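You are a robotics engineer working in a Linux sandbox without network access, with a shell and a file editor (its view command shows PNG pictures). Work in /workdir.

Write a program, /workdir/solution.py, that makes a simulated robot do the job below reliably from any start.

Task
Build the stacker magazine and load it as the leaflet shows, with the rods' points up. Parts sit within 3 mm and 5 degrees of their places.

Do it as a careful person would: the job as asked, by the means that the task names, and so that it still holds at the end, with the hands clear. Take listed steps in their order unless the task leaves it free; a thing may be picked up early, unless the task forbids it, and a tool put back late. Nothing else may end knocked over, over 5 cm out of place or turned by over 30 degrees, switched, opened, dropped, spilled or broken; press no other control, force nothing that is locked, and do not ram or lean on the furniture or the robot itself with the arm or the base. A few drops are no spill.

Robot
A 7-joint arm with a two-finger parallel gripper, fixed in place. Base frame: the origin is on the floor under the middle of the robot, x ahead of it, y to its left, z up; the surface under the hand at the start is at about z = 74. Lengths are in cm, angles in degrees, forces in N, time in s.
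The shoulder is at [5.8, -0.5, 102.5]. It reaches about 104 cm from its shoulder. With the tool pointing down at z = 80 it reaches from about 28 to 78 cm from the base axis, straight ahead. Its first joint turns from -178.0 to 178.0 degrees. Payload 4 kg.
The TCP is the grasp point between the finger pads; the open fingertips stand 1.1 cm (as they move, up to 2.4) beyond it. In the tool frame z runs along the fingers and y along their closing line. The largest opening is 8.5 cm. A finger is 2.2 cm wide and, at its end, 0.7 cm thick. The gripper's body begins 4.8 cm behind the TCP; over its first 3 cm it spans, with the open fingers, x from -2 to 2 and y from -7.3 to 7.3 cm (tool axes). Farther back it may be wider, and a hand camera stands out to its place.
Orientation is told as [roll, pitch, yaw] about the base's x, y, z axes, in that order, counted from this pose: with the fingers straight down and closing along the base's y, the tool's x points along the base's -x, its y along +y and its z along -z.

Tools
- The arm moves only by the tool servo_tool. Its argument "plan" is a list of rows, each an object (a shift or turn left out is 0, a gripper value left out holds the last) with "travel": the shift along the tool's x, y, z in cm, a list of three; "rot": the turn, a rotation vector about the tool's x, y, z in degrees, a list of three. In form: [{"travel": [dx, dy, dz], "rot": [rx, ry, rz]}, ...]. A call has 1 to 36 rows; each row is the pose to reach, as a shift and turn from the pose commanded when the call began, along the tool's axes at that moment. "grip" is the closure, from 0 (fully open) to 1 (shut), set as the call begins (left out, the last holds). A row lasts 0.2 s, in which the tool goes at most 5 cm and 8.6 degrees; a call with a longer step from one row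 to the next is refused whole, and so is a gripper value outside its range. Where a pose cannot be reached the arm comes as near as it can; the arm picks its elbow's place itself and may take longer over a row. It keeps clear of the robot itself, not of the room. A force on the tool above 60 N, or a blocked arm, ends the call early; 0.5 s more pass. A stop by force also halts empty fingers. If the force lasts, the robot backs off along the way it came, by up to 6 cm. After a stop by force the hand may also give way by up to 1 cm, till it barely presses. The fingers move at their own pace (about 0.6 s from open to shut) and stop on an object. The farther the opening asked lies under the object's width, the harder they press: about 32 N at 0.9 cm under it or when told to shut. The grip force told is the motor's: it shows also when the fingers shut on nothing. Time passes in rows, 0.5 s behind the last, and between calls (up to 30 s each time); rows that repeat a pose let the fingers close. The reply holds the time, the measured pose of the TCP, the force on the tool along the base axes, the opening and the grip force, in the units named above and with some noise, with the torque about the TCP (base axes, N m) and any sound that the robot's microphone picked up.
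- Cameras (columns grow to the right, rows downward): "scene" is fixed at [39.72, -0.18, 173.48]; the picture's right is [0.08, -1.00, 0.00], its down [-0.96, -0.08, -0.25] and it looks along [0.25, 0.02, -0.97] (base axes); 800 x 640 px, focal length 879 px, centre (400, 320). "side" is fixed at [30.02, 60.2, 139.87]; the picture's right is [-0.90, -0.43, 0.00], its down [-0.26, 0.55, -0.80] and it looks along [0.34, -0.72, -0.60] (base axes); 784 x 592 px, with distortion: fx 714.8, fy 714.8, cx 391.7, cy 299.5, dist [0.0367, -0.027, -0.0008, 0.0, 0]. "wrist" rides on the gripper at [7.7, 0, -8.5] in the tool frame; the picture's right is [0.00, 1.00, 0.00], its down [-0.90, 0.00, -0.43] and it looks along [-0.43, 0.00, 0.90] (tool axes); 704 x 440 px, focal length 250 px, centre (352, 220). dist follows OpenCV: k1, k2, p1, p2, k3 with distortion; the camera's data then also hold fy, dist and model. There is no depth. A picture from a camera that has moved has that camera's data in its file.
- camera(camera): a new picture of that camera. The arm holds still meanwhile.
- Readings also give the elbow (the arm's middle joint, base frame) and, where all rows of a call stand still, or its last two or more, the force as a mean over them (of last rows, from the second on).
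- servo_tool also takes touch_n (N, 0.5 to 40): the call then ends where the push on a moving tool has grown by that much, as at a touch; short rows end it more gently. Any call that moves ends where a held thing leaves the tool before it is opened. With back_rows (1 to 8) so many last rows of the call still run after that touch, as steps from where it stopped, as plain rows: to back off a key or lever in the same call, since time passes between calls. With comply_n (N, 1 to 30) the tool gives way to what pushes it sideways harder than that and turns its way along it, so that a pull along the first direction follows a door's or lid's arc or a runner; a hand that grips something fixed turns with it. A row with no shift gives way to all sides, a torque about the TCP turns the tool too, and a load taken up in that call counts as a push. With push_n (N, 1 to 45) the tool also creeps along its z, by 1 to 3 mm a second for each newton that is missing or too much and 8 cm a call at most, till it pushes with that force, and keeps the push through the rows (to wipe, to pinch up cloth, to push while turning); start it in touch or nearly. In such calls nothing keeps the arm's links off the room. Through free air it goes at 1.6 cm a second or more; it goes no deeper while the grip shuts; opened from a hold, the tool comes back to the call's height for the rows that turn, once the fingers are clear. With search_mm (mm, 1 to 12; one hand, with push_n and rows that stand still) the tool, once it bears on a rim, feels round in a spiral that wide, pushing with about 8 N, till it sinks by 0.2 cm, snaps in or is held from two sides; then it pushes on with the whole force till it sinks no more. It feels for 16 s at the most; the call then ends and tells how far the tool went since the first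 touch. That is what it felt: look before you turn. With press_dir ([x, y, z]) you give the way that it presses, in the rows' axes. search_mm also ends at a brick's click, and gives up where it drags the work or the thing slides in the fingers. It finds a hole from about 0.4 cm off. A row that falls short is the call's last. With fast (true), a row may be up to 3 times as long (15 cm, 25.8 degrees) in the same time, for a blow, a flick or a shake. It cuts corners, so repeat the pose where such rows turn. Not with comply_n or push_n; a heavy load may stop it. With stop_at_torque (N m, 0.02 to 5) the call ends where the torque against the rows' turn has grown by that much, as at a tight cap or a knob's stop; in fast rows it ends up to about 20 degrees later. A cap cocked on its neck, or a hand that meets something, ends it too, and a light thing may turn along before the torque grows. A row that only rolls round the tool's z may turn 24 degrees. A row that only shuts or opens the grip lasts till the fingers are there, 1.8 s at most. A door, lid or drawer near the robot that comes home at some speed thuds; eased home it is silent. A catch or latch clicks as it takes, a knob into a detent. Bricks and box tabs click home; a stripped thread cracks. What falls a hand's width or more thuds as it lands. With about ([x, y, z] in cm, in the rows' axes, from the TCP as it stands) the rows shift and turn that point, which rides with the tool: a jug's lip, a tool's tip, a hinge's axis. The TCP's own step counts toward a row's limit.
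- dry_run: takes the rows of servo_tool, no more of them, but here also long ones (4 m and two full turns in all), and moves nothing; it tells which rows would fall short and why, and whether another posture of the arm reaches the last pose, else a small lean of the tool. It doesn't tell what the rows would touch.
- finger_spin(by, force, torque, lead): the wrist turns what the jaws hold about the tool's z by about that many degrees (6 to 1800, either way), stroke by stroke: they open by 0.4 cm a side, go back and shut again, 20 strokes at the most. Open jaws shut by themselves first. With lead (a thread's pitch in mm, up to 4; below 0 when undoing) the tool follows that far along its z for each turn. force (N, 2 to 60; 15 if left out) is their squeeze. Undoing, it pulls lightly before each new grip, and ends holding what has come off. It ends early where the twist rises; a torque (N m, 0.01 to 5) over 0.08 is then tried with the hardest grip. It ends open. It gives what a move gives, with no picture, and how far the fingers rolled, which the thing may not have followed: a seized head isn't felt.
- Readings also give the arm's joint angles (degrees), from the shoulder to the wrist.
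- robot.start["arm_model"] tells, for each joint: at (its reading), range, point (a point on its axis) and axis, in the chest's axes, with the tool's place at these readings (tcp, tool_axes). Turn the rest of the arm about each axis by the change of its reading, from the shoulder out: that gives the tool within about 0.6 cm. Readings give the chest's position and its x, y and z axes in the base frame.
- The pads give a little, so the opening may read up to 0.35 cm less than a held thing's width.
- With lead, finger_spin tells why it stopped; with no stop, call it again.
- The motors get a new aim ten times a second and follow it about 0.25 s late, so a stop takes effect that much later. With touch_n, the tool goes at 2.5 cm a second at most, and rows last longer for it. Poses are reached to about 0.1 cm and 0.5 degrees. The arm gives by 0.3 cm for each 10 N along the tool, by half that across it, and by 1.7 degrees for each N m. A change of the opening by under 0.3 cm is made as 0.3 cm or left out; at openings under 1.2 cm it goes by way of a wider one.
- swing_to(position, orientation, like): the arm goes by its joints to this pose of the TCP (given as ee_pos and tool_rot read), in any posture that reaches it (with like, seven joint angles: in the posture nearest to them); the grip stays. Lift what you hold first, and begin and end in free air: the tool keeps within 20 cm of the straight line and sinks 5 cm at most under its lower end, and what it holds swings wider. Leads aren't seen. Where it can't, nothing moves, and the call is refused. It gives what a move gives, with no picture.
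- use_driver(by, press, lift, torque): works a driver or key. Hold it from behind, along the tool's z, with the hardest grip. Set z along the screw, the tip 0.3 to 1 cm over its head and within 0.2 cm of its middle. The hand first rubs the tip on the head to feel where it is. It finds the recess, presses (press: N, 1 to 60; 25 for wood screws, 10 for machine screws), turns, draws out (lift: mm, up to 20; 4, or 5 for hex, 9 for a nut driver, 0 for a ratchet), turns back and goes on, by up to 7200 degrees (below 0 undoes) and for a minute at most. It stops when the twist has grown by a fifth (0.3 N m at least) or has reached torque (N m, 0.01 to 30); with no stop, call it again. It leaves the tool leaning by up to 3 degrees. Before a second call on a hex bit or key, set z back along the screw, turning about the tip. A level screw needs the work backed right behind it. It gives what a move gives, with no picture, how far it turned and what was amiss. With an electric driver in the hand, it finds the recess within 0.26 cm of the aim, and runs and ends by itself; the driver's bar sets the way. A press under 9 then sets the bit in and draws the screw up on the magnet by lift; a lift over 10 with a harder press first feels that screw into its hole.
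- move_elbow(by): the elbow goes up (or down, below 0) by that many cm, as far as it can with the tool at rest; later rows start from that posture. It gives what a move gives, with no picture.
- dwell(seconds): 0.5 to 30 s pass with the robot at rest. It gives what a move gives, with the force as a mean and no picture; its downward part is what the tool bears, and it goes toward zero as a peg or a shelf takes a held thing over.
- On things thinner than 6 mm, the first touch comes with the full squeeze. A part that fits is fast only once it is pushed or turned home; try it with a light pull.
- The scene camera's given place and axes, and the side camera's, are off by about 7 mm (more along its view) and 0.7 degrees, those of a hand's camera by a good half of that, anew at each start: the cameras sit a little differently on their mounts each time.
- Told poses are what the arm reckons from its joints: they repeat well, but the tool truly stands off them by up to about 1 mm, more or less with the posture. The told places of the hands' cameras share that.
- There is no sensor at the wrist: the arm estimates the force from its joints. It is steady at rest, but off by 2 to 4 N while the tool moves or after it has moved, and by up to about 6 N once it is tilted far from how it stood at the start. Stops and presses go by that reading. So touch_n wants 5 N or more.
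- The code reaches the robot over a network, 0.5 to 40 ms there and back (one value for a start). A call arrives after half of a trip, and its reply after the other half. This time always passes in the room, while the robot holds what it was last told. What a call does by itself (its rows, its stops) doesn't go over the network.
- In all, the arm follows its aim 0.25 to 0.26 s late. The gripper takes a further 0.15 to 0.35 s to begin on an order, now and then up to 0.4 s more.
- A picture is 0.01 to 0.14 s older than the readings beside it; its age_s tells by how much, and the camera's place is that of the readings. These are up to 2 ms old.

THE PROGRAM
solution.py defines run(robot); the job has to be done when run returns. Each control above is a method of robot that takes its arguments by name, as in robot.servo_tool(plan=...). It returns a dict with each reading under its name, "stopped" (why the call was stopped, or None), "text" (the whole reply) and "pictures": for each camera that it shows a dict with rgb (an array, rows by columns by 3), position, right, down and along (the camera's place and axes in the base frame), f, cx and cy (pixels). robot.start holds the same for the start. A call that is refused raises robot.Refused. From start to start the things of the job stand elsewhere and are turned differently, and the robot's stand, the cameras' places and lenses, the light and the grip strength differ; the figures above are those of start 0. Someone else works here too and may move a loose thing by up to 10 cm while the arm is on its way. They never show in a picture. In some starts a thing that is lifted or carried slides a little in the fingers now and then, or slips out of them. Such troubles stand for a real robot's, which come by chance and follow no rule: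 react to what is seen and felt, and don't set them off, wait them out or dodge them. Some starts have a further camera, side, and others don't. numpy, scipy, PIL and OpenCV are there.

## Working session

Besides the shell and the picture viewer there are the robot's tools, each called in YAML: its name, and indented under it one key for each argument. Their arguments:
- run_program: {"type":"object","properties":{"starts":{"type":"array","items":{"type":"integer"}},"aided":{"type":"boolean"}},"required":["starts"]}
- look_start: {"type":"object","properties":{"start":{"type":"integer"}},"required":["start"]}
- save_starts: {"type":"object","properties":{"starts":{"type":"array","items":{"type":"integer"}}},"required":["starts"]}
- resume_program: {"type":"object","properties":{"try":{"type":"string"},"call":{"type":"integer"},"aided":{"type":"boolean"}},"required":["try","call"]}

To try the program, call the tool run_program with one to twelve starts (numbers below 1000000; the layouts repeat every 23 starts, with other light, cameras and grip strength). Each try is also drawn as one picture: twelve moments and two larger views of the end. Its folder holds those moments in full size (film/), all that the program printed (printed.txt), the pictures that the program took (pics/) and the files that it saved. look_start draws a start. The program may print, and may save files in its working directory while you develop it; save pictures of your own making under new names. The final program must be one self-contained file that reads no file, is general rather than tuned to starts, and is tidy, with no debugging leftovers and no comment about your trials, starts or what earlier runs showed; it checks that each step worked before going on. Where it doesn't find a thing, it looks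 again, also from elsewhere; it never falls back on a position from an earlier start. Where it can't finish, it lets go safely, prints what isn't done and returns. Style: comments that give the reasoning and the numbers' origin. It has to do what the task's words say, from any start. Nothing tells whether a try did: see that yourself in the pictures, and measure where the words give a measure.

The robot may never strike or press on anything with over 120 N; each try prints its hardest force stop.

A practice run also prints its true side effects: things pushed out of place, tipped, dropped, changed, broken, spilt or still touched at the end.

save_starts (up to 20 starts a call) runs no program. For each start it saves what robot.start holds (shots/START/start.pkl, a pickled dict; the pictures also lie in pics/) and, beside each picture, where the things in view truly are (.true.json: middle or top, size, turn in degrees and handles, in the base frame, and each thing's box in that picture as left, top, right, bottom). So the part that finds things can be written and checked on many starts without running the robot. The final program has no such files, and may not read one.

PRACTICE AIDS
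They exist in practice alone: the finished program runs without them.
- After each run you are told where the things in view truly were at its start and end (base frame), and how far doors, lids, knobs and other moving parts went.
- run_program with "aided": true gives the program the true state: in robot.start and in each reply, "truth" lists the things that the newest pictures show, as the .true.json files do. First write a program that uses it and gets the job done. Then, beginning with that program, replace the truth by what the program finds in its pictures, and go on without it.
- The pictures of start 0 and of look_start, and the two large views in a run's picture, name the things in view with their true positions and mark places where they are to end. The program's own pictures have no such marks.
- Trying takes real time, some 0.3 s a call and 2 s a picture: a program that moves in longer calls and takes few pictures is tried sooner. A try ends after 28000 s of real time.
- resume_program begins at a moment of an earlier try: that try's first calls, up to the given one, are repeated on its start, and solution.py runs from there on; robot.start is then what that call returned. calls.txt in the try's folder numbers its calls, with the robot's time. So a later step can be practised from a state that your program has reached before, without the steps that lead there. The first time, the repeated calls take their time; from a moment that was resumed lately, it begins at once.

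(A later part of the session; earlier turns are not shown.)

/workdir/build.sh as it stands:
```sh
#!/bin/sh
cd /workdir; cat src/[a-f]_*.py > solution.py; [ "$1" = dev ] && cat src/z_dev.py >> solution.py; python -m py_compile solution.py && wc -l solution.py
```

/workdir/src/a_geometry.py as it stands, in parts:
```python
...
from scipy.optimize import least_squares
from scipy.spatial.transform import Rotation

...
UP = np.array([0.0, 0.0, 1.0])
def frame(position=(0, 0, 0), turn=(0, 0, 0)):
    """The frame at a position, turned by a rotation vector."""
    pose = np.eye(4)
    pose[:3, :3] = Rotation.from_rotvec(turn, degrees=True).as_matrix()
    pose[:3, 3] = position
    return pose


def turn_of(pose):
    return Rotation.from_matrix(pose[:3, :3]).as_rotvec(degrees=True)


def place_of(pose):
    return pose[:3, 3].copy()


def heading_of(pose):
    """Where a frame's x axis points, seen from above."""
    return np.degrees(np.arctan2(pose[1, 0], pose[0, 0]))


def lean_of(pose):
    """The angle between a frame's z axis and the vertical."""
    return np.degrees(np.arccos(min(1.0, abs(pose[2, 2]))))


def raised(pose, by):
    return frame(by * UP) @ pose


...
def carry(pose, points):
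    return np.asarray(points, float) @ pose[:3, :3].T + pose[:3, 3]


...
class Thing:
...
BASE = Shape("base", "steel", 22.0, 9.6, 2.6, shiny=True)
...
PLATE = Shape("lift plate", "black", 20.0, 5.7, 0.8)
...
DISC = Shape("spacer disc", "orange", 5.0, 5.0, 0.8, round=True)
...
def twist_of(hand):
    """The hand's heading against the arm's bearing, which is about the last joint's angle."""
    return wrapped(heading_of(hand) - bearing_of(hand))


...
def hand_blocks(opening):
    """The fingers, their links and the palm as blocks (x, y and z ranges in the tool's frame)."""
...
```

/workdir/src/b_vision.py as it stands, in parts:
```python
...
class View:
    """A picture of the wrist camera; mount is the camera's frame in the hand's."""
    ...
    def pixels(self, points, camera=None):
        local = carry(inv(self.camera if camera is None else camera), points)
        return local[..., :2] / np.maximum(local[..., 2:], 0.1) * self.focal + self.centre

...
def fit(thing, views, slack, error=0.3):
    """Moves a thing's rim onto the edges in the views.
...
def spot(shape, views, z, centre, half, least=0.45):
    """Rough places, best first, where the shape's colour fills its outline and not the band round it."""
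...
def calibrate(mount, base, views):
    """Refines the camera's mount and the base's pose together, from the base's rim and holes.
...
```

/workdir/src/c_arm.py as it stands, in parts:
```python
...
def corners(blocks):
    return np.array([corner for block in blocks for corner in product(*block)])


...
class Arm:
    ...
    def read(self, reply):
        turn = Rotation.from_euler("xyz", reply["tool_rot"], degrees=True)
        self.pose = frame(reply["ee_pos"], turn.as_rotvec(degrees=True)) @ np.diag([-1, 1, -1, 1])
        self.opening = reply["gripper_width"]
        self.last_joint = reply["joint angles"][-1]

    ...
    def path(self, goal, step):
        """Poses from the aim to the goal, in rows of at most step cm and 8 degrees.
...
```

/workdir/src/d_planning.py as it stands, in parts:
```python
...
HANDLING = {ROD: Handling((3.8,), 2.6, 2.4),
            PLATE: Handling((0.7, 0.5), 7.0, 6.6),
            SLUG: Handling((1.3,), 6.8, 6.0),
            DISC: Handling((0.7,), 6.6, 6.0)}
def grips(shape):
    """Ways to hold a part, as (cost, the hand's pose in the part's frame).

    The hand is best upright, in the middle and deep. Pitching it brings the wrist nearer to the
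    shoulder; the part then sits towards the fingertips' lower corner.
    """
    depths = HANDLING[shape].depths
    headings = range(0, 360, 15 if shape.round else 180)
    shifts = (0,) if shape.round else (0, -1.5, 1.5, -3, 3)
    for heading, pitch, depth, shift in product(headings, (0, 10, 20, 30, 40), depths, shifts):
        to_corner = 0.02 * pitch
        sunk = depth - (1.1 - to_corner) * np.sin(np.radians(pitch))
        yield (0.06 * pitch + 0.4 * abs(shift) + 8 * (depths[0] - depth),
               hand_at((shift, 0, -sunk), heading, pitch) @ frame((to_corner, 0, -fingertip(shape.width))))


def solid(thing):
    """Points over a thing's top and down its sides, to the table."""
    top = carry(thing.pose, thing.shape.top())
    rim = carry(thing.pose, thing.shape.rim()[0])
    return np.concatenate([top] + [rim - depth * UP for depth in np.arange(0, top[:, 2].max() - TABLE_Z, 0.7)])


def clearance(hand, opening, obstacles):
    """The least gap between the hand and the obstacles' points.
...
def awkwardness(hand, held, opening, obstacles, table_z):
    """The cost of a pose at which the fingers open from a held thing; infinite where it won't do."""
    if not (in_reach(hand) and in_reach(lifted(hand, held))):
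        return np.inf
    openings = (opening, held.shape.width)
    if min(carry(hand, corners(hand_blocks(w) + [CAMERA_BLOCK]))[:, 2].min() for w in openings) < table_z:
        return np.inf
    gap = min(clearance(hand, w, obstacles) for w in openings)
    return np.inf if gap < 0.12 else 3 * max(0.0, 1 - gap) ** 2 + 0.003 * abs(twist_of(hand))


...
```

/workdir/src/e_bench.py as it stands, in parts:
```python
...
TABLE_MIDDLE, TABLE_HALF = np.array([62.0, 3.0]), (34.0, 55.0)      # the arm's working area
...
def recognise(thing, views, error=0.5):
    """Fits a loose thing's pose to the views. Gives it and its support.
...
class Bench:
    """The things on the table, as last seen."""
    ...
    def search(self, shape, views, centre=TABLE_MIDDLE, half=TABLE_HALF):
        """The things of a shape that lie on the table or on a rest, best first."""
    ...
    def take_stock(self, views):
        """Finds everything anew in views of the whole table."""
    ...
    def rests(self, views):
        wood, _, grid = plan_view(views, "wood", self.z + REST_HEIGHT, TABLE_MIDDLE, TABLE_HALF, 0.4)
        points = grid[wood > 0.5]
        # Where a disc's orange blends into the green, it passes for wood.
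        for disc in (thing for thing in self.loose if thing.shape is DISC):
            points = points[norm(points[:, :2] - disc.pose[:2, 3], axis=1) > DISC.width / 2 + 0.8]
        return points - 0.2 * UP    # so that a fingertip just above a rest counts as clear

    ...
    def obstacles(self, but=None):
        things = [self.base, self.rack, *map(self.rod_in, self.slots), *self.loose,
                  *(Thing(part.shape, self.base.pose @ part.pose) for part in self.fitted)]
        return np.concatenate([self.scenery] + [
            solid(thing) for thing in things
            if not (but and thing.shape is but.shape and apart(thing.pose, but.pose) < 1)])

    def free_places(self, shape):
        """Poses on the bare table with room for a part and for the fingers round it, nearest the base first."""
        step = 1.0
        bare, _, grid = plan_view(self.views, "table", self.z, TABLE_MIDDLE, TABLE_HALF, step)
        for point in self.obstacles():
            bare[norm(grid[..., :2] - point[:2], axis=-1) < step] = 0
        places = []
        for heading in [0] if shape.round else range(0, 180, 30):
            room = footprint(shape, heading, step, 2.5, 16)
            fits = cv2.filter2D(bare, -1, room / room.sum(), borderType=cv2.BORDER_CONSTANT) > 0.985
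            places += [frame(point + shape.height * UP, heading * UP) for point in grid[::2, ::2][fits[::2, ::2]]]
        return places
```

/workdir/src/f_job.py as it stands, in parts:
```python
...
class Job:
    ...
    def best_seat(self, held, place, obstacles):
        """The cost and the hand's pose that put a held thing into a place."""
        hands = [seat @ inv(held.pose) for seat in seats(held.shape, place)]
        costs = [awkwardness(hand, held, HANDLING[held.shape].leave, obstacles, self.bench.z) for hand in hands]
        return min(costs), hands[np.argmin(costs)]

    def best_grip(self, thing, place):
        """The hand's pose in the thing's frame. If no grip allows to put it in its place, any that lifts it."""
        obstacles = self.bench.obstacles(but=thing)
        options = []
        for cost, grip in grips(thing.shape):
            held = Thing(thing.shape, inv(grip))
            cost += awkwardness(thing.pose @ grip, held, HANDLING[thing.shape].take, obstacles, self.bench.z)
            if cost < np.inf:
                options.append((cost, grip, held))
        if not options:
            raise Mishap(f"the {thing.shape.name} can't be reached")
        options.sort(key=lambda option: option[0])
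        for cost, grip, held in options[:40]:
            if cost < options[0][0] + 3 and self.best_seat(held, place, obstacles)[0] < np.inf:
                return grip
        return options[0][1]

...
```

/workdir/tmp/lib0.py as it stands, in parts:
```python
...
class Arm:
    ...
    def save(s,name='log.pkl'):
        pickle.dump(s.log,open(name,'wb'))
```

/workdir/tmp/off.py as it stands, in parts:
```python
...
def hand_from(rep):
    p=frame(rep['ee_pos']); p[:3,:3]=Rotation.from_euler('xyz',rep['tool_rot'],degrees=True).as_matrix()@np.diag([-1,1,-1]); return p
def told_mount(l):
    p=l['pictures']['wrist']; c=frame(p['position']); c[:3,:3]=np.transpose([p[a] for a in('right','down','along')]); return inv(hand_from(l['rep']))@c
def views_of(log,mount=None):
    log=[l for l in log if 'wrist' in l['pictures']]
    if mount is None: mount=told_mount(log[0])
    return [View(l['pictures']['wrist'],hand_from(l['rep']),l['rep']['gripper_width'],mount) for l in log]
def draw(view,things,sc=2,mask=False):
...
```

```bash
cd /workdir && cat > tmp/t_pl.py <<'E'
exec(open('tmp/off.py').read())
ims=[]
for n in sys.argv[1:]:
    L=pickle.load(open(f'runs/008_start{n}/log.pkl','rb')); V=views_of(L)
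    b=Bench(); base=b.search(BASE,V)[0]; m,b.base,r=calibrate(told_mount(L[0]),base,V); b.take_stock(V)
    th=[t for t in b.loose if t.shape is PLATE][0]; print(n,place_of(th.pose),heading_of(th.pose),turn_of(frame(turn=-heading_of(th.pose)*UP)@th.pose))
    ob=b.obstacles(but=th)
    for c,g in grips(PLATE):
        h=th.pose@g
        if c<1.9 and abs(twist_of(h))<100: print(round(c,2),round(lean_of(g)),place_of(g),[round(clearance(h,w,ob),2) for w in(7,5.7)],round(carry(h,corners(hand_blocks(5.7)))[:,2].min(),2))
    im=np.zeros((600,500,3),'u1')
    for p in ob: cv2.circle(im,(int(250-(p[1]-3)*5),int(600-(p[0]-20)*6*5/6)),1,(255,255,255) if p[2]>75.1 else (0,120,255),-1)
    for p in solid(th): cv2.circle(im,(int(250-(p[1]-3)*5),int(600-(p[0]-20)*5)),0,(0,255,0),-1)
    ims.append(im[150:])
cv2.imwrite('tmp/a.png',np.hstack(ims))
E
python tmp/t_pl.py 115 119 123
```

```text
115 [ 54.11 -17.32  74.8 ] -175.4979697998893 [ 0.  0. -0.]
0.0 0 [0.  0.  1.3] [np.float64(2.85), np.float64(2.9)] 74.1
0.6 0 [-1.5  0.   1.3] [np.float64(3.23), np.float64(3.29)] 74.1
0.6 0 [1.5 0.  1.3] [np.float64(2.55), np.float64(2.81)] 74.1
1.2 0 [-3.   0.   1.3] [np.float64(2.41), np.float64(2.17)] 74.1
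1.2 0 [3.  0.  1.3] [np.float64(2.54), np.float64(2.81)] 74.1
1.6 0 [0.  0.  1.5] [np.float64(2.86), np.float64(3.06)] 74.3
0.6 10 [ 0.15 -0.    1.46] [np.float64(2.67), np.float64(2.68)] 74.1
1.2 10 [-1.35 -0.    1.46] [np.float64(2.91), np.float64(2.98)] 74.1
1.2 10 [ 1.65 -0.    1.46] [np.float64(2.54), np.float64(2.7)] 74.1
1.8 10 [-2.85 -0.    1.46] [np.float64(2.69), np.float64(2.86)] 74.1
1.8 10 [ 3.15 -0.    1.46] [np.float64(2.55), np.float64(2.91)] 74.1
1.2 20 [ 0.31 -0.    1.56] [np.float64(2.35), np.float64(2.41)] 74.1
1.8 20 [-1.19 -0.    1.56] [np.float64(2.52), np.float64(2.65)] 74.1
1.8 20 [ 1.81 -0.    1.56] [np.float64(2.45), np.float64(2.53)] 74.1
1.8 30 [ 0.48 -0.    1.58] [np.float64(1.95), np.float64(2.1)] 74.1
119 [50.61  0.41 75.45] -122.39892038823221 [ 0.03  3.35 -0.  ]
0.0 0 [0.  0.  1.3] [np.float64(0.04), np.float64(0.0)] 74.68
0.6 0 [-1.5  0.   1.3] [np.float64(0.61), np.float64(0.39)] 74.77
0.6 0 [1.5 0.  1.3] [np.float64(0.0), np.float64(0.0)] 74.59
1.2 0 [-3.   0.   1.3] [np.float64(1.45), np.float64(1.37)] 74.86
1.2 0 [3.  0.  1.3] [np.float64(0.0), np.float64(0.0)] 74.51
1.6 0 [0.  0.  1.5] [np.float64(0.24), np.float64(0.0)] 74.88
0.6 10 [ 0.15 -0.    1.46] [np.float64(0.07), np.float64(0.0)] 74.69
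1.2 10 [-1.35 -0.    1.46] [np.float64(0.71), np.float64(0.55)] 74.78
1.2 10 [ 1.65 -0.    1.46] [np.float64(0.0), np.float64(0.0)] 74.61
1.8 10 [-2.85 -0.    1.46] [np.float64(1.49), np.float64(1.27)] 74.87
1.8 10 [ 3.15 -0.    1.46] [np.float64(0.05), np.float64(0.0)] 74.52
1.2 20 [ 0.31 -0.    1.56] [np.float64(0.07), np.float64(0.0)] 74.71
1.8 20 [-1.19 -0.    1.56] [np.float64(0.83), np.float64(0.7)] 74.8
1.8 20 [ 1.81 -0.    1.56] [np.float64(0.0), np.float64(0.0)] 74.62
1.8 30 [ 0.48 -0.    1.58] [np.float64(0.06), np.float64(0.0)] 74.72
123 [44.6 -5.4 74.8] -87.5319471595074 [0. 0. 0.]
0.0 0 [0.  0.  1.3] [np.float64(1.65), np.float64(2.08)] 74.1
0.6 0 [-1.5  0.   1.3] [np.float64(2.8), np.float64(3.08)] 74.1
0.6 0 [1.5 0.  1.3] [np.float64(1.32), np.float64(1.83)] 74.1
1.2 0 [-3.   0.   1.3] [np.float64(3.4), np.float64(3.78)] 74.1
1.2 0 [3.  0.  1.3] [np.float64(1.29), np.float64(1.79)] 74.1
1.6 0 [0.  0.  1.5] [np.float64(1.74), np.float64(2.12)] 74.3
0.6 10 [-0.15  0.    1.46] [np.float64(1.87), np.float64(2.18)] 74.1
1.2 10 [-1.65  0.    1.46] [np.float64(2.98), np.float64(3.16)] 74.1
1.2 10 [1.35 0.   1.46] [np.float64(1.48), np.float64(1.9)] 74.1
1.8 10 [-3.15  0.    1.46] [np.float64(3.49), np.float64(3.75)] 74.1
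1.8 10 [2.85 0.   1.46] [np.float64(1.34), np.float64(1.84)] 74.1
1.2 20 [-0.31  0.    1.56] [np.float64(2.03), np.float64(2.32)] 74.1
1.8 20 [-1.81  0.    1.56] [np.float64(2.95), np.float64(3.29)] 74.1
1.8 20 [1.19 0.   1.56] [np.float64(1.62), np.float64(1.98)] 74.1
0.6 0 [-1.5  0.   1.3] [np.float64(2.8), np.float64(3.08)] 74.1
1.2 0 [-3.   0.   1.3] [np.float64(3.4), np.float64(3.78)] 74.1
```

View /workdir/tmp/a.png

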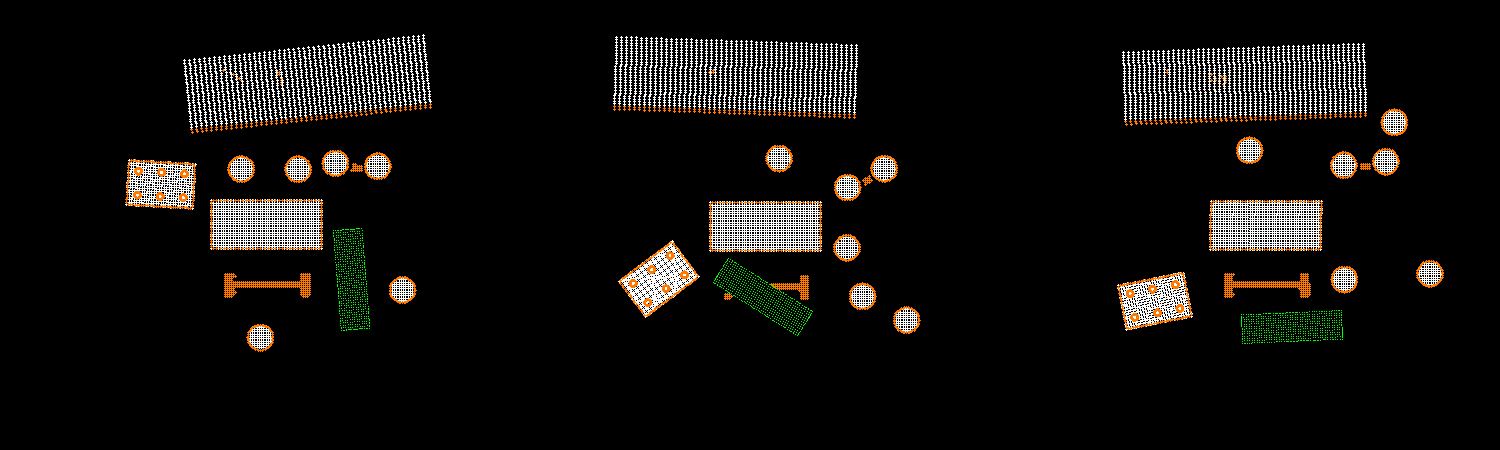

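```bash
cd /workdir && python - <<'E'
def sub(p,a,b):
    s=open(p).read(); assert s.count(a)==1,(p,a,s.count(a)); open(p,'w').write(s.replace(a,b))
sub('src/d_planning.py','0.06 * pitch','0.12 * pitch')
sub('src/d_planning.py','gap < 0.12','gap < 0.25')
sub('src/d_planning.py','3 * max(0.0, 1 - gap) ** 2','2 * max(0.0, 1 - gap) ** 2')
sub('src/e_bench.py','points - 0.2 * UP ','points - 0.3 * UP ')
sub('src/e_bench.py','''        for point in self.obstacles():
            bare[norm(grid[..., :2] - point[:2], axis=-1) < step] = 0
''','''        bare[cKDTree(self.obstacles()[:, :2]).query(grid[..., :2])[0] < step] = 0
''')
sub('src/a_geometry.py','from scipy.spatial.transform','from scipy.spatial import cKDTree\nfrom scipy.spatial.transform')
sub('src/f_job.py','''        costs = [awkwardness(hand, held, HANDLING[held.shape].leave, obstacles, self.bench.z) for hand in hands]
''','''        # It does no harm if the hand is stopped 3 mm short.
        costs = [awkwardness(raised(hand, 0.3), held, HANDLING[held.shape].leave, obstacles, self.bench.z)
                 for hand in hands]
''')
sub('src/f_job.py','cost < options[0][0] + 3','cost < options[0][0] + 1.5')
E
cat > tmp/sub.py <<'E'
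def sub(p,a,b):
    p='/workdir/src/'+p if '/' not in p else p
    s=open(p).read(); assert s.count(a)==1,(p,a,s.count(a)); open(p,'w').write(s.replace(a,b))
E
./build.sh dev
```

```text
1098 solution.py
```

run_program:
  starts: [0,1,2]
  aided: true

```text
start 0: the program ran to its end; ended at 386 s after 253 calls; force stops 0; side effects: none; picture: runs/009_start0/film.png
truly, at the start (base frame, cm): guide rod middle [70.4, 25.8, 78.9], turned -93.0 degrees; guide rod middle [70.1, 21.2, 78.9], turned -93.0 degrees; guide rod middle [69.9, 16.6, 78.9], turned -93.0 degrees; guide rod middle [75.2, 25.5, 78.9], turned -93.0 degrees; guide rod middle [74.9, 20.9, 78.9], turned -93.0 degrees; guide rod middle [74.7, 16.3, 78.9], turned -93.0 degrees; lift plate middle [53.6, -17.0, 74.4], turned -176.0 degrees; sawn slug middle [75.6, 5.0, 75.0], turned 140.0 degrees; sawn slug middle [75.6, -6.4, 75.0], turned -113.0 degrees; spacer disc middle [76.8, -13.9, 75.6], turned -94.0 degrees; sawn slug middle [41.9, 1.2, 75.0], turned -76.0 degrees; sawn slug middle [51.5, -27.2, 75.0], turned 27.0 degrees; spacer disc middle [76.1, -22.3, 75.6], turned -94.0 degrees; plate rest middle [52.5, 0.0, 74.6], turned -90.0 degrees; pad rest middle [76.4, -18.1, 74.6], turned -94.0 degrees
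truly, at the end (base frame, cm): guide rod middle [66.3, -5.2, 79.1], turned -165.0 degrees; guide rod middle [66.3, 0.0, 79.1], turned -90.0 degrees; guide rod middle [66.3, 5.2, 79.1], turned -135.0 degrees; guide rod middle [62.7, -5.2, 79.1], turned -90.0 degrees; guide rod middle [62.7, 0.0, 79.1], turned -105.0 degrees; guide rod middle [62.7, 5.2, 79.1], turned -135.0 degrees; lift plate middle [64.5, 0.0, 77.0], turned -90.0 degrees; sawn slug middle [64.5, 2.6, 81.2], turned -130.0 degrees; sawn slug middle [64.4, -2.6, 81.2], turned 157.0 degrees; spacer disc middle [64.6, 2.6, 79.8], turned -35.0 degrees; sawn slug middle [64.5, 2.6, 78.4], turned 15.0 degrees; sawn slug middle [64.5, -2.6, 78.4], turned -33.0 degrees; spacer disc middle [64.5, -2.6, 79.8], turned -140.0 degrees; magazine base middle [64.5, 0.0, 75.3], turned -90.0 degrees; plate rest middle [52.5, 0.0, 74.6], turned -90.0 degrees; pad rest middle [76.4, -18.1, 74.6], turned -94.0 degrees
 True 
[183   284] set_aside  -> None 
[184   285] best_grip  -> [0.   0.   1.44]h-30l0.0 
[186   286] refresh spacer disc@[ 61.76 -23.95  74.41]h0l7.7 -> True 
[188   290] refresh spacer disc@[ 61.8  -23.96  74.56]h0l6.4 -> True 
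[188   290] refresh spacer disc@[ 61.81 -23.97  74.56]h0l6.4 -> True 
[195   300] check_hold  -> (1.00, [ 0.06 -0.01  1.72]) held [ 0.06 -0.01  1.72]h-30l6.7 mid [64.46  2.79 84.84] TRUE [64.5, 2.9, 85.2] y-35.0 t6
[195   300] refresh base@[64.43 -0.   76.42]h-90l0.0 -> True 
[198   307] insert [64.46  2.34 81.72]h90l6.7 -> None [64.53  2.31 81.61]h90l6.5
[201   309] is_seated spacer disc@[-2.6  0.   3.6]h0l0.0 -> True 
[202   310] best_grip  -> [-0.12  0.12  1.6 ]h-45l10.0 
[204   314] refresh spacer disc@[ 75.99 -22.2   75.75]h0l5.5 -> True 
[206   318] refresh spacer disc@[ 76.   -22.16  75.75]h0l5.5 -> True 
[206   318] refresh spacer disc@[ 76.   -22.17  75.75]h0l5.5 -> True 
[213   326] check_hold  -> (0.80, [-0.19  0.03  1.61]) held [-0.19  0.03  1.61]h-46l10.2 mid [64.34 -2.6  84.93] TRUE [64.4, -2.7, 85.2] y-139.0 t5
[213   326] refresh base@[64.41  0.05 76.42]h-90l0.0 -> True 
[215   332] insert [64.44 -2.45 81.64]h-90l10.2 -> None [64.44 -2.51 81.78]h-90l10.5
[218   334] is_seated spacer disc@[2.6 0.  3.6]h0l0.0 -> True 
[219   336] best_grip  -> [0.   0.   0.84]h0l0.0 
[221   339] refresh slug@[75.56  5.03 75.82]h-0l0.0 -> True 
[223   343] refresh slug@[75.56  5.06 75.82]h-0l0.0 -> True 
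[223   343] refresh slug@[75.56  5.04 75.82]h-0l0.0 -> True 
[230   352] check_hold  -> (0.80, [ 0.   -0.01  0.84]) held [ 0.   -0.01  0.84]h-0l0.1 mid [64.39  2.62 85.5 ] TRUE [64.5, 2.6, 85.7] y-130.0 t0
[230   352] refresh base@[64.44  0.04 76.42]h-90l0.0 -> True 
[232   358] insert [64.44  2.63 82.86]h90l0.1 -> None [64.48  2.6  82.85]h90l0.1
[235   360] is_seated slug@[-2.6  0.   5.6]h0l0.0 -> True 
[236   361] best_grip  -> [0.   0.   0.84]h0l0.0 
[238   364] refresh slug@[75.42 -6.35 75.4 ]h-0l1.4 -> True 
[240   368] refresh slug@[75.52 -6.32 75.82]h-0l0.0 -> True 
[240   368] refresh slug@[75.52 -6.33 75.82]h-0l0.0 -> True 
[247   378] check_hold  -> (0.93, [-0.01 -0.    0.83]) held [-0.01 -0.    0.83]h0l0.1 mid [64.47 -2.55 85.54] TRUE [64.5, -2.5, 85.7] y157.0 t0
[247   378] refresh base@[64.36  0.07 76.42]h-90l0.0 -> True 
[249   383] insert [64.36 -2.54 82.85]h-90l0.1 -> None [64.4  -2.6  82.86]h-90l0.1
[252   385] is_seated slug@[2.6 0.  5.6]h0l0.0 -> True 
The magazine is built and loaded.
[253   386] cpu 15.432534971

start 1: the program ran to its end; ended at 30 s after 25 calls; force stops 0; side effects: none; picture: runs/009_start1/film.png
truly, at the start (base frame, cm): guide rod middle [59.0, 36.0, 78.9], turned -101.0 degrees; guide rod middle [58.1, 31.5, 78.9], turned -101.0 degrees; guide rod middle [57.2, 27.0, 78.9], turned -101.0 degrees; guide rod middle [63.7, 35.1, 78.9], turned -101.0 degrees; guide rod middle [62.8, 30.6, 78.9], turned -101.0 degrees; guide rod middle [61.9, 26.0, 78.9], turned -101.0 degrees; lift plate middle [72.2, 2.8, 74.4], turned -78.0 degrees; sawn slug middle [42.4, -13.8, 75.0], turned -49.0 degrees; sawn slug middle [41.6, -25.6, 75.0], turned 93.0 degrees; spacer disc middle [60.9, -18.7, 75.6],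 turned -101.0 degrees; sawn slug middle [51.5, -15.3, 75.0], turned 45.0 degrees; sawn slug middle [72.8, -18.6, 75.0], turned 24.0 degrees; spacer disc middle [59.3, -27.0, 75.6], turned -101.0 degrees; pad rest middle [60.1, -22.9, 74.6], turned -101.0 degrees; plate rest middle [47.5, 5.0, 74.6], turned -90.0 degrees; magazine base middle [59.5, 5.0, 75.3], turned -90.0 degrees
truly, at the end (base frame, cm): guide rod middle [59.0, 36.0, 78.9], turned -101.0 degrees; guide rod middle [58.1, 31.5, 78.9], turned -101.0 degrees; guide rod middle [57.2, 27.0, 78.9], turned -101.0 degrees; guide rod middle [63.7, 35.1, 78.9], turned -101.0 degrees; guide rod middle [62.8, 30.6, 78.9], turned -101.0 degrees; guide rod middle [61.9, 26.0, 78.9], turned -101.0 degrees; lift plate middle [72.2, 2.8, 74.4], turned -78.0 degrees; sawn slug middle [42.4, -13.8, 75.0], turned -49.0 degrees; sawn slug middle [41.6, -25.6, 75.0], turned 93.0 degrees; spacer disc middle [60.9, -18.7, 75.6], turned -101.0 degrees; sawn slug middle [51.5, -15.3, 75.0], turned 45.0 degrees; sawn slug middle [72.8, -18.6, 75.0], turned 24.0 degrees; spacer disc middle [59.3, -27.0, 75.6], turned -101.0 degrees; rod block middle [60.5, 31.0, 75.5], turned -101.0 degrees; magazine base middle [59.5, 5.0, 75.3], turned -90.0 degrees; plate rest middle [47.5, 5.0, 74.6], turned -90.0 degrees
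Stopped: the base was not found. Not fitted: rod, rod, rod, rod, rod, rod, lift plate, slug, slug, spacer disc, spacer disc, slug, slug.
[ 25    30] cpu 3.1128378899999998

start 2: the program ran to its end; ended at 518 s after 313 calls; force stops 0; side effects: none; picture: runs/009_start2/film.png
truly, at the start (base frame, cm): guide rod middle [59.0, 36.0, 78.9], turned -122.0 degrees; guide rod middle [56.6, 32.1, 78.9], turned -122.0 degrees; guide rod middle [54.1, 28.2, 78.9], turned -122.0 degrees; guide rod middle [63.1, 33.5, 78.9], turned -122.0 degrees; guide rod middle [60.6, 29.6, 78.9], turned -122.0 degrees; guide rod middle [58.2, 25.7, 78.9], turned -122.0 degrees; lift plate middle [41.0, 6.9, 75.6], turned -97.0 degrees; sawn slug middle [40.4, -11.7, 75.0], turned 46.0 degrees; sawn slug middle [51.7, -12.5, 75.0], turned -56.0 degrees; spacer disc middle [63.1, -5.9, 75.6], turned -97.0 degrees; sawn slug middle [38.9, -24.3, 75.0], turned -172.0 degrees; sawn slug middle [57.8, -28.6, 75.0], turned -119.0 degrees; spacer disc middle [62.1, -14.2, 75.6], turned -97.0 degrees; rod block middle [58.6, 30.8, 75.5], turned -122.0 degrees; magazine base middle [54.5, 10.0, 75.3], turned -90.0 degrees
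truly, at the end (base frame, cm): guide rod middle [52.7, 10.0, 79.1], turned -133.0 degrees; guide rod middle [56.3, 4.8, 79.1], turned -82.0 degrees; guide rod middle [56.3, 15.2, 79.1], turned -120.0 degrees; guide rod middle [52.7, 4.8, 79.1], turned -147.0 degrees; guide rod middle [52.7, 15.2, 79.1], turned -135.0 degrees; guide rod middle [56.3, 10.0, 79.1], turned -107.0 degrees; lift plate middle [54.5, 9.9, 77.0], turned -90.0 degrees; sawn slug middle [54.6, 12.6, 78.4], turned 151.0 degrees; sawn slug middle [54.6, 7.3, 78.4], turned 50.0 degrees; spacer disc middle [54.5, 12.7, 79.8], turned -52.0 degrees; sawn slug middle [54.6, 12.6, 81.2], turned -51.0 degrees; sawn slug middle [54.5, 7.4, 81.2], turned 2.0 degrees; spacer disc middle [54.5, 7.4, 79.8], turned 38.0 degrees; magazine base middle [54.5, 10.0, 75.3], turned -90.0 degrees; plate rest middle [40.9, 6.9, 74.6], turned -97.0 degrees; pad rest middle [62.6, -10.1, 74.6], turned -97.0 degrees
0.14 -0.02  1.57]h-45l8.3 mid [54.55  7.47 84.92] TRUE [54.6, 7.6, 85.0] y38.0 t8
[236   397] refresh base@[54.49  9.95 76.59]h-90l0.0 -> True 
[242   411] set_aside  -> None 
[243   412] best_grip  -> [0.   0.   1.44]h15l0.0 
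[245   413] refresh spacer disc@[65.89 13.94 74.64]h-0l8.0 -> True 
[247   417] refresh spacer disc@[65.87 13.91 74.64]h-0l8.0 -> True 
[247   417] refresh spacer disc@[65.88 13.92 74.64]h-0l8.0 -> True 
[254   426] check_hold  -> (1.00, [ 0.04 -0.02  1.6 ]) held [ 0.04 -0.02  1.6 ]h15l8.3 mid [54.47  7.48 84.98] TRUE [54.5, 7.6, 85.1] y38.0 t8
[254   426] refresh base@[54.48  9.95 76.59]h-90l0.0 -> True 
[260   439] set_aside  -> None 
[261   440] best_grip  -> [0.   0.   1.44]h15l0.0 
[263   442] refresh spacer disc@[65.83 13.94 74.57]h-0l8.4 -> True 
[265   447] refresh spacer disc@[65.9  13.91 74.75]h-0l6.7 -> True 
[265   447] refresh spacer disc@[65.9  13.92 74.75]h-0l6.7 -> True 
[272   456] check_hold  -> (0.94, [ 0.09 -0.03  1.63]) held [ 0.09 -0.03  1.63]h15l7.3 mid [54.5   7.33 84.86] TRUE [54.5, 7.4, 85.0] y38.0 t7
[272   456] refresh base@[54.47  9.95 76.59]h-90l0.0 -> True 
[275   462] insert [54.56  7.06 81.79]h90l7.3 -> None [54.6   7.06 81.71]h90l7.1
[278   464] is_seated spacer disc@[2.6 0.  3.6]h0l0.0 -> True 
[279   466] best_grip  -> [0.   0.   0.84]h0l0.0 
[281   469] refresh slug@[64.    5.74 75.99]h-0l0.0 -> True 
[283   473] refresh slug@[64.01  5.74 75.99]h-0l0.0 -> True 
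[283   473] refresh slug@[64.    5.74 75.99]h-0l0.0 -> True 
[290   483] check_hold  -> (1.00, [ 0.04 -0.01  0.83]) held [ 0.04 -0.01  0.83]h0l0.1 mid [54.45 12.57 85.46] TRUE [54.5, 12.6, 85.5] y-51.0 t0
[290   483] refresh base@[54.48  9.97 76.59]h-90l0.0 -> True 
[292   488] insert [54.5  12.53 83.02]h90l0.1 -> None [54.54 12.55 83.  ]h90l0.1
[295   490] is_seated slug@[-2.6  0.   5.6]h0l0.0 -> True 
[296   491] best_grip  -> [0.   0.   0.84]h-30l0.0 
[298   495] refresh slug@[ 57.77 -28.59  75.99]h-0l0.0 -> True 
[300   499] refresh slug@[ 57.77 -28.58  75.99]h-0l0.0 -> True 
[300   499] refresh slug@[ 57.77 -28.58  75.99]h-0l0.0 -> True 
[307   509] check_hold  -> (1.00, [ 0.03 -0.01  0.85]) held [ 0.03 -0.01  0.85]h-30l0.1 mid [54.4   7.4  85.52] TRUE [54.4, 7.4, 85.5] y1.0 t0
[307   509] refresh base@[54.48  9.97 76.59]h-90l0.0 -> True 
[309   514] insert [54.49  7.33 83.04]h90l0.1 -> None [54.45  7.35 83.02]h90l0.0
[312   516] is_seated slug@[2.6 0.  5.6]h0l0.0 -> True 
The magazine is built and loaded.
[313   518] cpu 24.546919499
```

```bash
cd /workdir && grep -v 'refresh base\|is_seated.*True' runs/009_start2/printed.txt | cut -c1-190 | head -90; ls runs/009_start2
```

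```text
[ 19    26] calibrate  -> ([ 7.55 -0.16 -8.56]h90l25.4, base@[54.46 10.02 76.59]h-90l0.0, 0.18) 
[ 19    26] take_stock  -> None (lift plate@[40.87  6.95 75.95]h-97l2.3, slug@[ 57.73 -28.51  75.68]h0l0.9, slug@[ 38.91 -24.29  75.99]h-0l0.0, slug@[ 40.36 -11.63  75.99]h-0l0.0, slug@[ 51.
[ 20    32] best_grip  -> [ 0.   0.  -1.3]h135l0.0 
[ 22    35] refresh rod block@[58.61 30.84 76.99]h-122l0.0 -> True 
[ 29    43] check_hold  -> (1.00, [-0.09 -0.   -1.26]) held [ 0.02  0.   -1.26]h135l0.1 mid [56.29 15.21 88.78] TRUE [56.3, 15.2, 88.8] y-120.0 t1
[ 32    50] insert [56.27 15.21 82.13]h15l0.1 -> None [56.27 15.19 82.15]h15l0.2
[ 36    54] best_grip  -> [ 0.   0.  -1.3]h150l0.0 
[ 38    55] refresh rod block@[58.58 30.83 76.99]h-122l0.0 -> True 
[ 45    63] check_hold  -> (1.00, [-0.03 -0.03 -1.34]) held [ 0.01  0.   -1.34]h150l0.1 mid [56.28 10.01 88.8 ] TRUE [56.3, 10.0, 88.8] y-105.0 t0
[ 48    71] insert [56.28  9.96 82.05]h45l0.1 -> None [56.3  10.01 82.04]h45l0.1
[ 52    75] best_grip  -> [ 0.   0.  -1.3]h135l0.0 
[ 54    76] refresh rod block@[58.61 30.84 76.99]h-122l0.0 -> True 
[ 61    86] check_hold  -> (1.00, [-0.05 -0.   -1.34]) held [ 0.    0.   -1.34]h135l0.0 mid [56.29  4.84 88.78] TRUE [56.3, 4.8, 88.8] y-90.0 t0
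[ 64    93] insert [56.32  4.76 82.05]h45l0.0 -> None [56.33  4.78 82.06]h45l0.2
[ 68    96] best_grip  -> [ 0.   0.  -1.3]h150l0.0 
[ 70    99] refresh rod block@[58.59 30.84 76.99]h-122l0.0 -> True 
[ 77   107] check_hold  -> (1.00, [-0.07 -0.01 -1.32]) held [-0.02  0.   -1.32]h150l0.1 mid [52.67 15.17 88.82] TRUE [52.7, 15.2, 88.8] y-135.0 t0
[ 80   114] insert [52.72 15.18 82.07]h15l0.1 -> None [52.72 15.25 82.06]h15l0.1
[ 84   118] best_grip  -> [ 0.   0.  -1.3]h135l0.0 
[ 86   119] refresh rod block@[58.57 30.81 76.99]h-122l0.0 -> True 
[ 93   128] check_hold  -> (1.00, [-0.03 -0.02 -1.29]) held [-0.    0.   -1.29]h135l0.2 mid [52.69  9.92 88.84] TRUE [52.7, 9.9, 88.8] y-135.0 t0
[ 96   136] insert [52.72 10.02 82.1 ]h-0l0.2 -> None [52.68 10.03 82.09]h-0l0.1
[100   139] best_grip  -> [ 0.   0.  -1.3]h150l0.0 
[102   141] refresh rod block@[58.53 30.81 76.99]h-122l0.0 -> True 
[109   150] check_hold  -> (1.00, [ 0.01 -0.   -1.31]) held [-0.01  0.   -1.31]h150l0.1 mid [52.7   4.78 88.81] TRUE [52.8, 4.8, 88.8] y-150.0 t0
[112   158] insert [52.67  4.78 82.08]h0l0.1 -> None [52.64  4.78 82.08]h-0l0.2
[116   161] best_grip  -> [0.  0.  1.3]h180l0.0 
[118   164] refresh lift plate@[40.94  6.92 75.92]h-97l0.2 -> True 
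[120   168] refresh lift plate@[40.91  6.95 75.92]h-97l0.2 -> True 
[120   168] refresh lift plate@[40.92  6.94 75.92]h-97l0.2 -> True 
[133   181] check_hold  -> (0.96, [ 0.05 -0.01  1.27]) held [ 0.05 -0.01  1.27]h180l0.2 mid [54.51 10.09 84.96] TRUE [54.5, 10.1, 85.0] y-90.0 t0
[135   190] insert [54.54  9.96 78.66]h90l0.2 -> None [54.51  9.96 78.59]h90l0.1
[139   193] best_grip  -> [0.   0.   0.84]h-15l0.0 
[141   196] refresh slug@[ 40.35 -11.65  75.99]h-0l0.0 -> True 
[143   200] refresh slug@[ 40.37 -11.62  75.99]h-0l0.0 -> True 
[143   200] refresh slug@[ 40.36 -11.64  75.99]h-0l0.0 -> True 
[150   210] check_hold  -> (0.87, [ 0.01 -0.01  0.79]) held [ 0.01 -0.01  0.79]h-15l0.1 mid [54.5  12.62 85.43] TRUE [54.5, 12.6, 85.4] y151.0 t0
[152   218] insert [54.47 12.58 80.18]h90l0.1 -> None [54.56 12.54 80.19]h90l0.2
[156   222] best_grip  -> [0.   0.   0.84]h-30l0.0 
[158   226] refresh slug@[ 38.89 -24.26  75.99]h-0l0.0 -> True 
[160   230] refresh slug@[ 38.91 -24.26  75.99]h-0l0.0 -> True 
[160   230] refresh slug@[ 38.9  -24.26  75.99]h-0l0.0 -> True 
[167   240] check_hold  -> (0.97, [ 0.07 -0.01  0.83]) held [ 0.07 -0.01  0.83]h-30l0.1 mid [54.41  7.45 85.46] TRUE [54.4, 7.4, 85.5] y-52.0 t0
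[169   241] check_hold  -> (0.93, [ 0.07 -0.01  0.83]) held [ 0.07 -0.01  0.83]h-30l0.1 mid [54.44  5.63 85.51] TRUE [54.5, 5.6, 85.5] y-52.0 t0
[172   262] feel_for_hole  -> None ['the tool went since the first touch: [0.28, 0.55, 0.01]']
[174   284] feel_for_hole  -> None ['the tool went since the first touch: [-0.31, 0.47, 0.0]']
[176   302] feel_for_hole  -> None ['the tool went since the first touch: [0.1, -0.57, 0.0]']
the slug does not go in; looking again
[182   314] set_aside  -> None 
[190   321] take_stock  -> None (slug@[ 51.65 -12.48  75.99]h0l0.0, slug@[ 57.72 -28.62  75.99]h-0l0.0, slug@[64.    5.68 75.99]h0l0.0, spacer disc@[ 62.06 -14.28  76.06]h-0l0.9, spacer disc
[191   326] best_grip  -> [0.   0.   0.84]h-15l0.0 
[193   328] refresh slug@[ 51.64 -12.47  75.99]h0l0.0 -> True 
[195   332] refresh slug@[ 51.66 -12.46  75.99]h0l0.0 -> True 
[195   332] refresh slug@[ 51.65 -12.47  75.99]h0l0.0 -> True 
[202   342] check_hold  -> (0.93, [ 0.04 -0.01  0.78]) held [ 0.04 -0.01  0.78]h-15l0.2 mid [54.44  7.35 85.4 ] TRUE [54.5, 7.3, 85.4] y50.0 t0
[204   350] insert [54.48  7.33 80.17]h90l0.2 -> None [54.52  7.32 80.17]h90l0.2
[208   354] best_grip  -> [0.   0.   1.44]h45l0.0 
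[210   356] refresh spacer disc@[62.99 -6.   75.9 ]h-0l6.2 -> True 
[212   360] refresh spacer disc@[63.04 -5.92 75.92]h-0l1.9 -> True 
[212   360] refresh spacer disc@[63.04 -5.92 75.92]h-0l1.9 -> True 
[219   369] check_hold  -> (0.85, [-0.01 -0.01  1.42]) held [-0.01 -0.01  1.42]h45l0.2 mid [54.39 12.57 84.88] TRUE [54.4, 12.7, 85.0] y-52.0 t2
[221   375] insert [54.5  12.57 81.62]h90l0.2 -> None [54.49 12.61 81.58]h90l0.4
[225   378] best_grip  -> [0.   0.   1.44]h-45l0.0 
[227   383] refresh spacer disc@[ 61.92 -14.06  75.91]h0l8.1 -> True 
[229   386] refresh spacer disc@[ 61.93 -14.05  75.91]h0l8.1 -> True 
[229   386] refresh spacer disc@[ 61.93 -14.06  75.91]h0l8.1 -> True 
[236   397] check_hold  -> (0.97, [ 0.14 -0.02  1.57]) held [ 0.14 -0.02  1.57]h-45l8.3 mid [54.55  7.47 84.92] TRUE [54.6, 7.6, 85.0] y38.0 t8
[242   411] set_aside  -> None 
[243   412] best_grip  -> [0.   0.   1.44]h15l0.0 
[245   413] refresh spacer disc@[65.89 13.94 74.64]h-0l8.0 -> True 
[247   417] refresh spacer disc@[65.87 13.91 74.64]h-0l8.0 -> True 
[247   417] refresh spacer disc@[65.88 13.92 74.64]h-0l8.0 -> True 
[254   426] check_hold  -> (1.00, [ 0.04 -0.02  1.6 ]) held [ 0.04 -0.02  1.6 ]h15l8.3 mid [54.47  7.48 84.98] TRUE [54.5, 7.6, 85.1] y38.0 t8
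[260   439] set_aside  -> None 
[261   440] best_grip  -> [0.   0.   1.44]h15l0.0 
[263   442] refresh spacer disc@[65.83 13.94 74.57]h-0l8.4 -> True 
[265   447] refresh spacer disc@[65.9  13.91 74.75]h-0l6.7 -> True 
[265   447] refresh spacer disc@[65.9  13.92 74.75]h-0l6.7 -> True 
[272   456] check_hold  -> (0.94, [ 0.09 -0.03  1.63]) held [ 0.09 -0.03  1.63]h15l7.3 mid [54.5   7.33 84.86] TRUE [54.5, 7.4, 85.0] y38.0 t7
[275   462] insert [54.56  7.06 81.79]h90l7.3 -> None [54.6   7.06 81.71]h90l7.1
[279   466] best_grip  -> [0.   0.   0.84]h0l0.0 
[281   469] refresh slug@[64.    5.74 75.99]h-0l0.0 -> True 
[283   473] refresh slug@[64.01  5.74 75.99]h-0l0.0 -> True 
[283   473] refresh slug@[64.    5.74 75.99]h-0l0.0 -> True 
[290   483] check_hold  -> (1.00, [ 0.04 -0.01  0.83]) held [ 0.04 -0.01  0.83]h0l0.1 mid [54.45 12.57 85.46] TRUE [54.5, 12.6, 85.5] y-51.0 t0
[292   488] insert [54.5  12.53 83.02]h90l0.1 -> None [54.54 12.55 83.  ]h90l0.1
[296   491] best_grip  -> [0.   0.   0.84]h-30l0.0 
[298   495] refresh slug@[ 57.77 -28.59  75.99]h-0l0.0 -> True 
[300   499] refresh slug@[ 57.77 -28.58  75.99]h-0l0.0 -> True 
[300   499] refresh slug@[ 57.77 -28.58  75.99]h-0l0.0 -> True 
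calls.pkl
calls.txt
film
film.png
pics
printed.txt
solution.py
```

```bash
cd /workdir && grep 'refresh base' runs/009_start2/printed.txt | cut -c1-100 | tr '\n' '|' | sed 's/refresh base//g'; echo; ls runs/009_start2/pics | head -8
cat > tmp/rp.py <<'E'
exec(open('/workdir/tmp/off.py').read())
import os
class Run:
    def __init__(s,name,cal=True):
        s.d='/workdir/runs/'+name; s.log=pickle.load(open(s.d+'/calls.pkl','rb')); s.shots=[i for i,l in enumerate(s.log) if l[0]=='camera']
        st=s.log[0][2]; s.mount=told_mount({'pictures':st['pictures'],'rep':st})
        if os.path.exists(s.d+'/mount.npy'): s.mount=np.load(s.d+'/mount.npy')
        elif cal:
            V=[s.view(i) for i in s.shots[:9]]; g=spot(BASE,V[:4],76.6,TABLE_MIDDLE,TABLE_HALF)[0]; s.mount,s.base,r=calibrate(s.mount,g,V); np.save(s.d+'/mount.npy',s.mount)
    def rep(s,i):
        while 'ee_pos' not in s.log[i][2]: i-=1
        return s.log[i][2]
    def view(s,i):
        p=dict(s.log[i][2]['pictures']['wrist']); p['rgb']=cv2.imread(f'{s.d}/pics/{i:03d}_wrist.png')[...,::-1]
        r=s.rep(i); return View(p,hand_from(r),r['gripper_width'],s.mount)
    def truth(s,i): return s.log[i][2].get('truth') or []
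def P(t): return f"{place_of(t.pose)} h{heading_of(t.pose):.1f} l{lean_of(t.pose):.1f}"
E
python - <<'E'
exec(open('/workdir/tmp/rp.py').read())
R=Run('009_start2'); b=Thing(BASE,frame((54.46,10.0,76.59),-90*UP))
ims=[]
for i in (167,169):
    v=R.view(i); t,s=recognise(b,[v]); print(P(t),s); ims.append(draw(v,[t],1,True))
    for g in spot(BASE,[v],76.59,place_of(b.pose),12): t,s=recognise(g,[v],.8); print('  ',P(g),P(t),s)
d=Thing(DISC,frame((62.06,-14.2,75.99)))
for i in (227,229):
    v=R.view(i); t,s=fit(d,[v],(1,1,0,0,0,0),.4); print(P(t),s); u=v.pixels(place_of(t.pose)).astype(int)
    im=draw(v,[t],4)[max(0,u[1]*4-220):,u[0]*4-352:][:440,:704]; ims.append(im)
cv2.imwrite('tmp/a.png',np.vstack([np.hstack(ims[:2]),np.hstack(ims[2:])]))
E
```

```text
[ 29    43] @[54.5  10.02 76.59]h-90l0.0 -> True |[ 45    63] @[54.49  9.97 76.59]h-90l0.0 -> True |[ 61    86] @[54.52  9.96 76.59]h-90l0.0 -> True |[ 77   107] @[54.5   9.98 76.59]h-90l0.0 -> True |[ 93   128] @[54.51 10.02 76.59]h-90l0.0 -> True |[109   150] @[54.47  9.98 76.59]h-90l0.0 -> True |[127   175] @[54.47  9.98 76.59]h-90l0.0 -> False |[129   177] @[54.47  9.98 76.59]h-90l0.0 -> False |[131   178] @[54.53 10.01 76.59]h-90l0.0 -> True |[150   210] @[54.46  9.99 76.59]h-90l0.0 -> True |[167   240] @[54.48  8.24 76.59]h-90l0.0 -> True |[169   241] @[54.47  8.24 76.59]h-90l0.0 -> True |[202   342] @[54.47  9.98 76.59]h-90l0.0 -> True |[219   369] @[54.49  9.95 76.59]h-90l0.0 -> True |[236   397] @[54.49  9.95 76.59]h-90l0.0 -> True |[254   426] @[54.48  9.95 76.59]h-90l0.0 -> True |[272   456] @[54.47  9.95 76.59]h-90l0.0 -> True |[290   483] @[54.48  9.97 76.59]h-90l0.0 -> True |[307   509] @[54.48  9.97 76.59]h-90l0.0 -> True |
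000_scene.json
000_scene.png
000_side.json
000_side.png
000_wrist.json
000_wrist.png
004_wrist.json
004_wrist.png[ WARN:0@0.407] global loadsave.cpp:275 findDecoder imread_('/workdir/runs/009_start2/pics/003_wrist.png'): can't open/read file: check file path/integrity
Traceback (most recent call last):
  File "<stdin>", line 2, in <module>
  File "<string>", line 9, in __init__
  File "<string>", line 14, in view
TypeError: 'NoneType' object is not subscriptable
```

View /workdir/tmp/a.png

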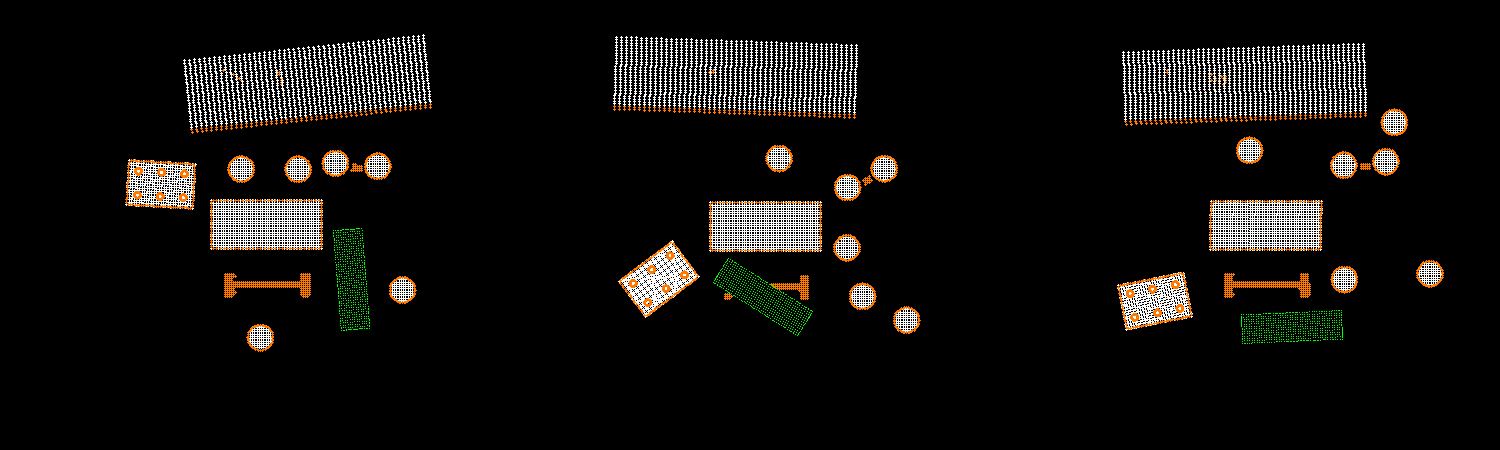

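```bash
cd /workdir && head -6 runs/009_start2/calls.txt | cut -c1-120; python - <<'E'
exec(open('/workdir/tmp/sub.py').read())
sub('tmp/rp.py',"cv2.imread(f'{s.d}/pics/{i:03d}_wrist.png')","cv2.imread(sorted(glob.glob(s.d+'/pics/*_wrist.png'))[-len(s.shots):][s.shots.index(i)])")
exec(open('/workdir/tmp/rp.py').read())
R=Run('009_start2'); b=Thing(BASE,frame((54.46,10.0,76.59),-90*UP))
ims=[]
for i in (167,127):
    v=R.view(i); t,s=recognise(b,[v]); print(P(t),s); ims.append(draw(v,[t],1,True))
    for g in spot(BASE,[v],76.59,place_of(b.pose),12): t,s=recognise(g,[v],.8); print('  ',P(g),P(t),s)
d=Thing(DISC,frame((62.06,-14.2,75.99)))
for i in (227,229):
    v=R.view(i); t,s=fit(d,[v],(1,1,0,0,0,0),.4); print(P(t),s); u=v.pixels(place_of(t.pose)).astype(int)
    im=draw(v,[t],4)[max(0,u[1]*4-220):,u[0]*4-352:][:440,:704]; ims.append(im)
cv2.imwrite('tmp/a.png',np.vstack([np.hstack(ims[:2]),np.hstack(ims[2:])]))
E
```

```text
1 4.6 s servo_tool
2 8.0 s servo_tool
3 8.0 s camera
4 9.6 s servo_tool
5 9.6 s camera
6 11.4 s servo_tool
[54.48 10.   76.59] h-89.9 l0.0 0.7666666666666667
   [54.66  5.4  76.59] h-88.0 l0.0 [54.49  5.55 76.59] h-89.9 l0.0 0.5416666666666666
[54.52  9.97 76.59] h-89.9 l0.0 0.5138888888888888
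   [56.26 10.2  76.59] h-96.0 l0.0 [56.49  9.96 76.59] h-97.4 l0.0 0.391304347826087
[ 62.06 -14.21  75.99] h0.0 l0.0 0.7291666666666666
[ 62.09 -14.2   75.99] h0.0 l0.0 0.7708333333333334
```

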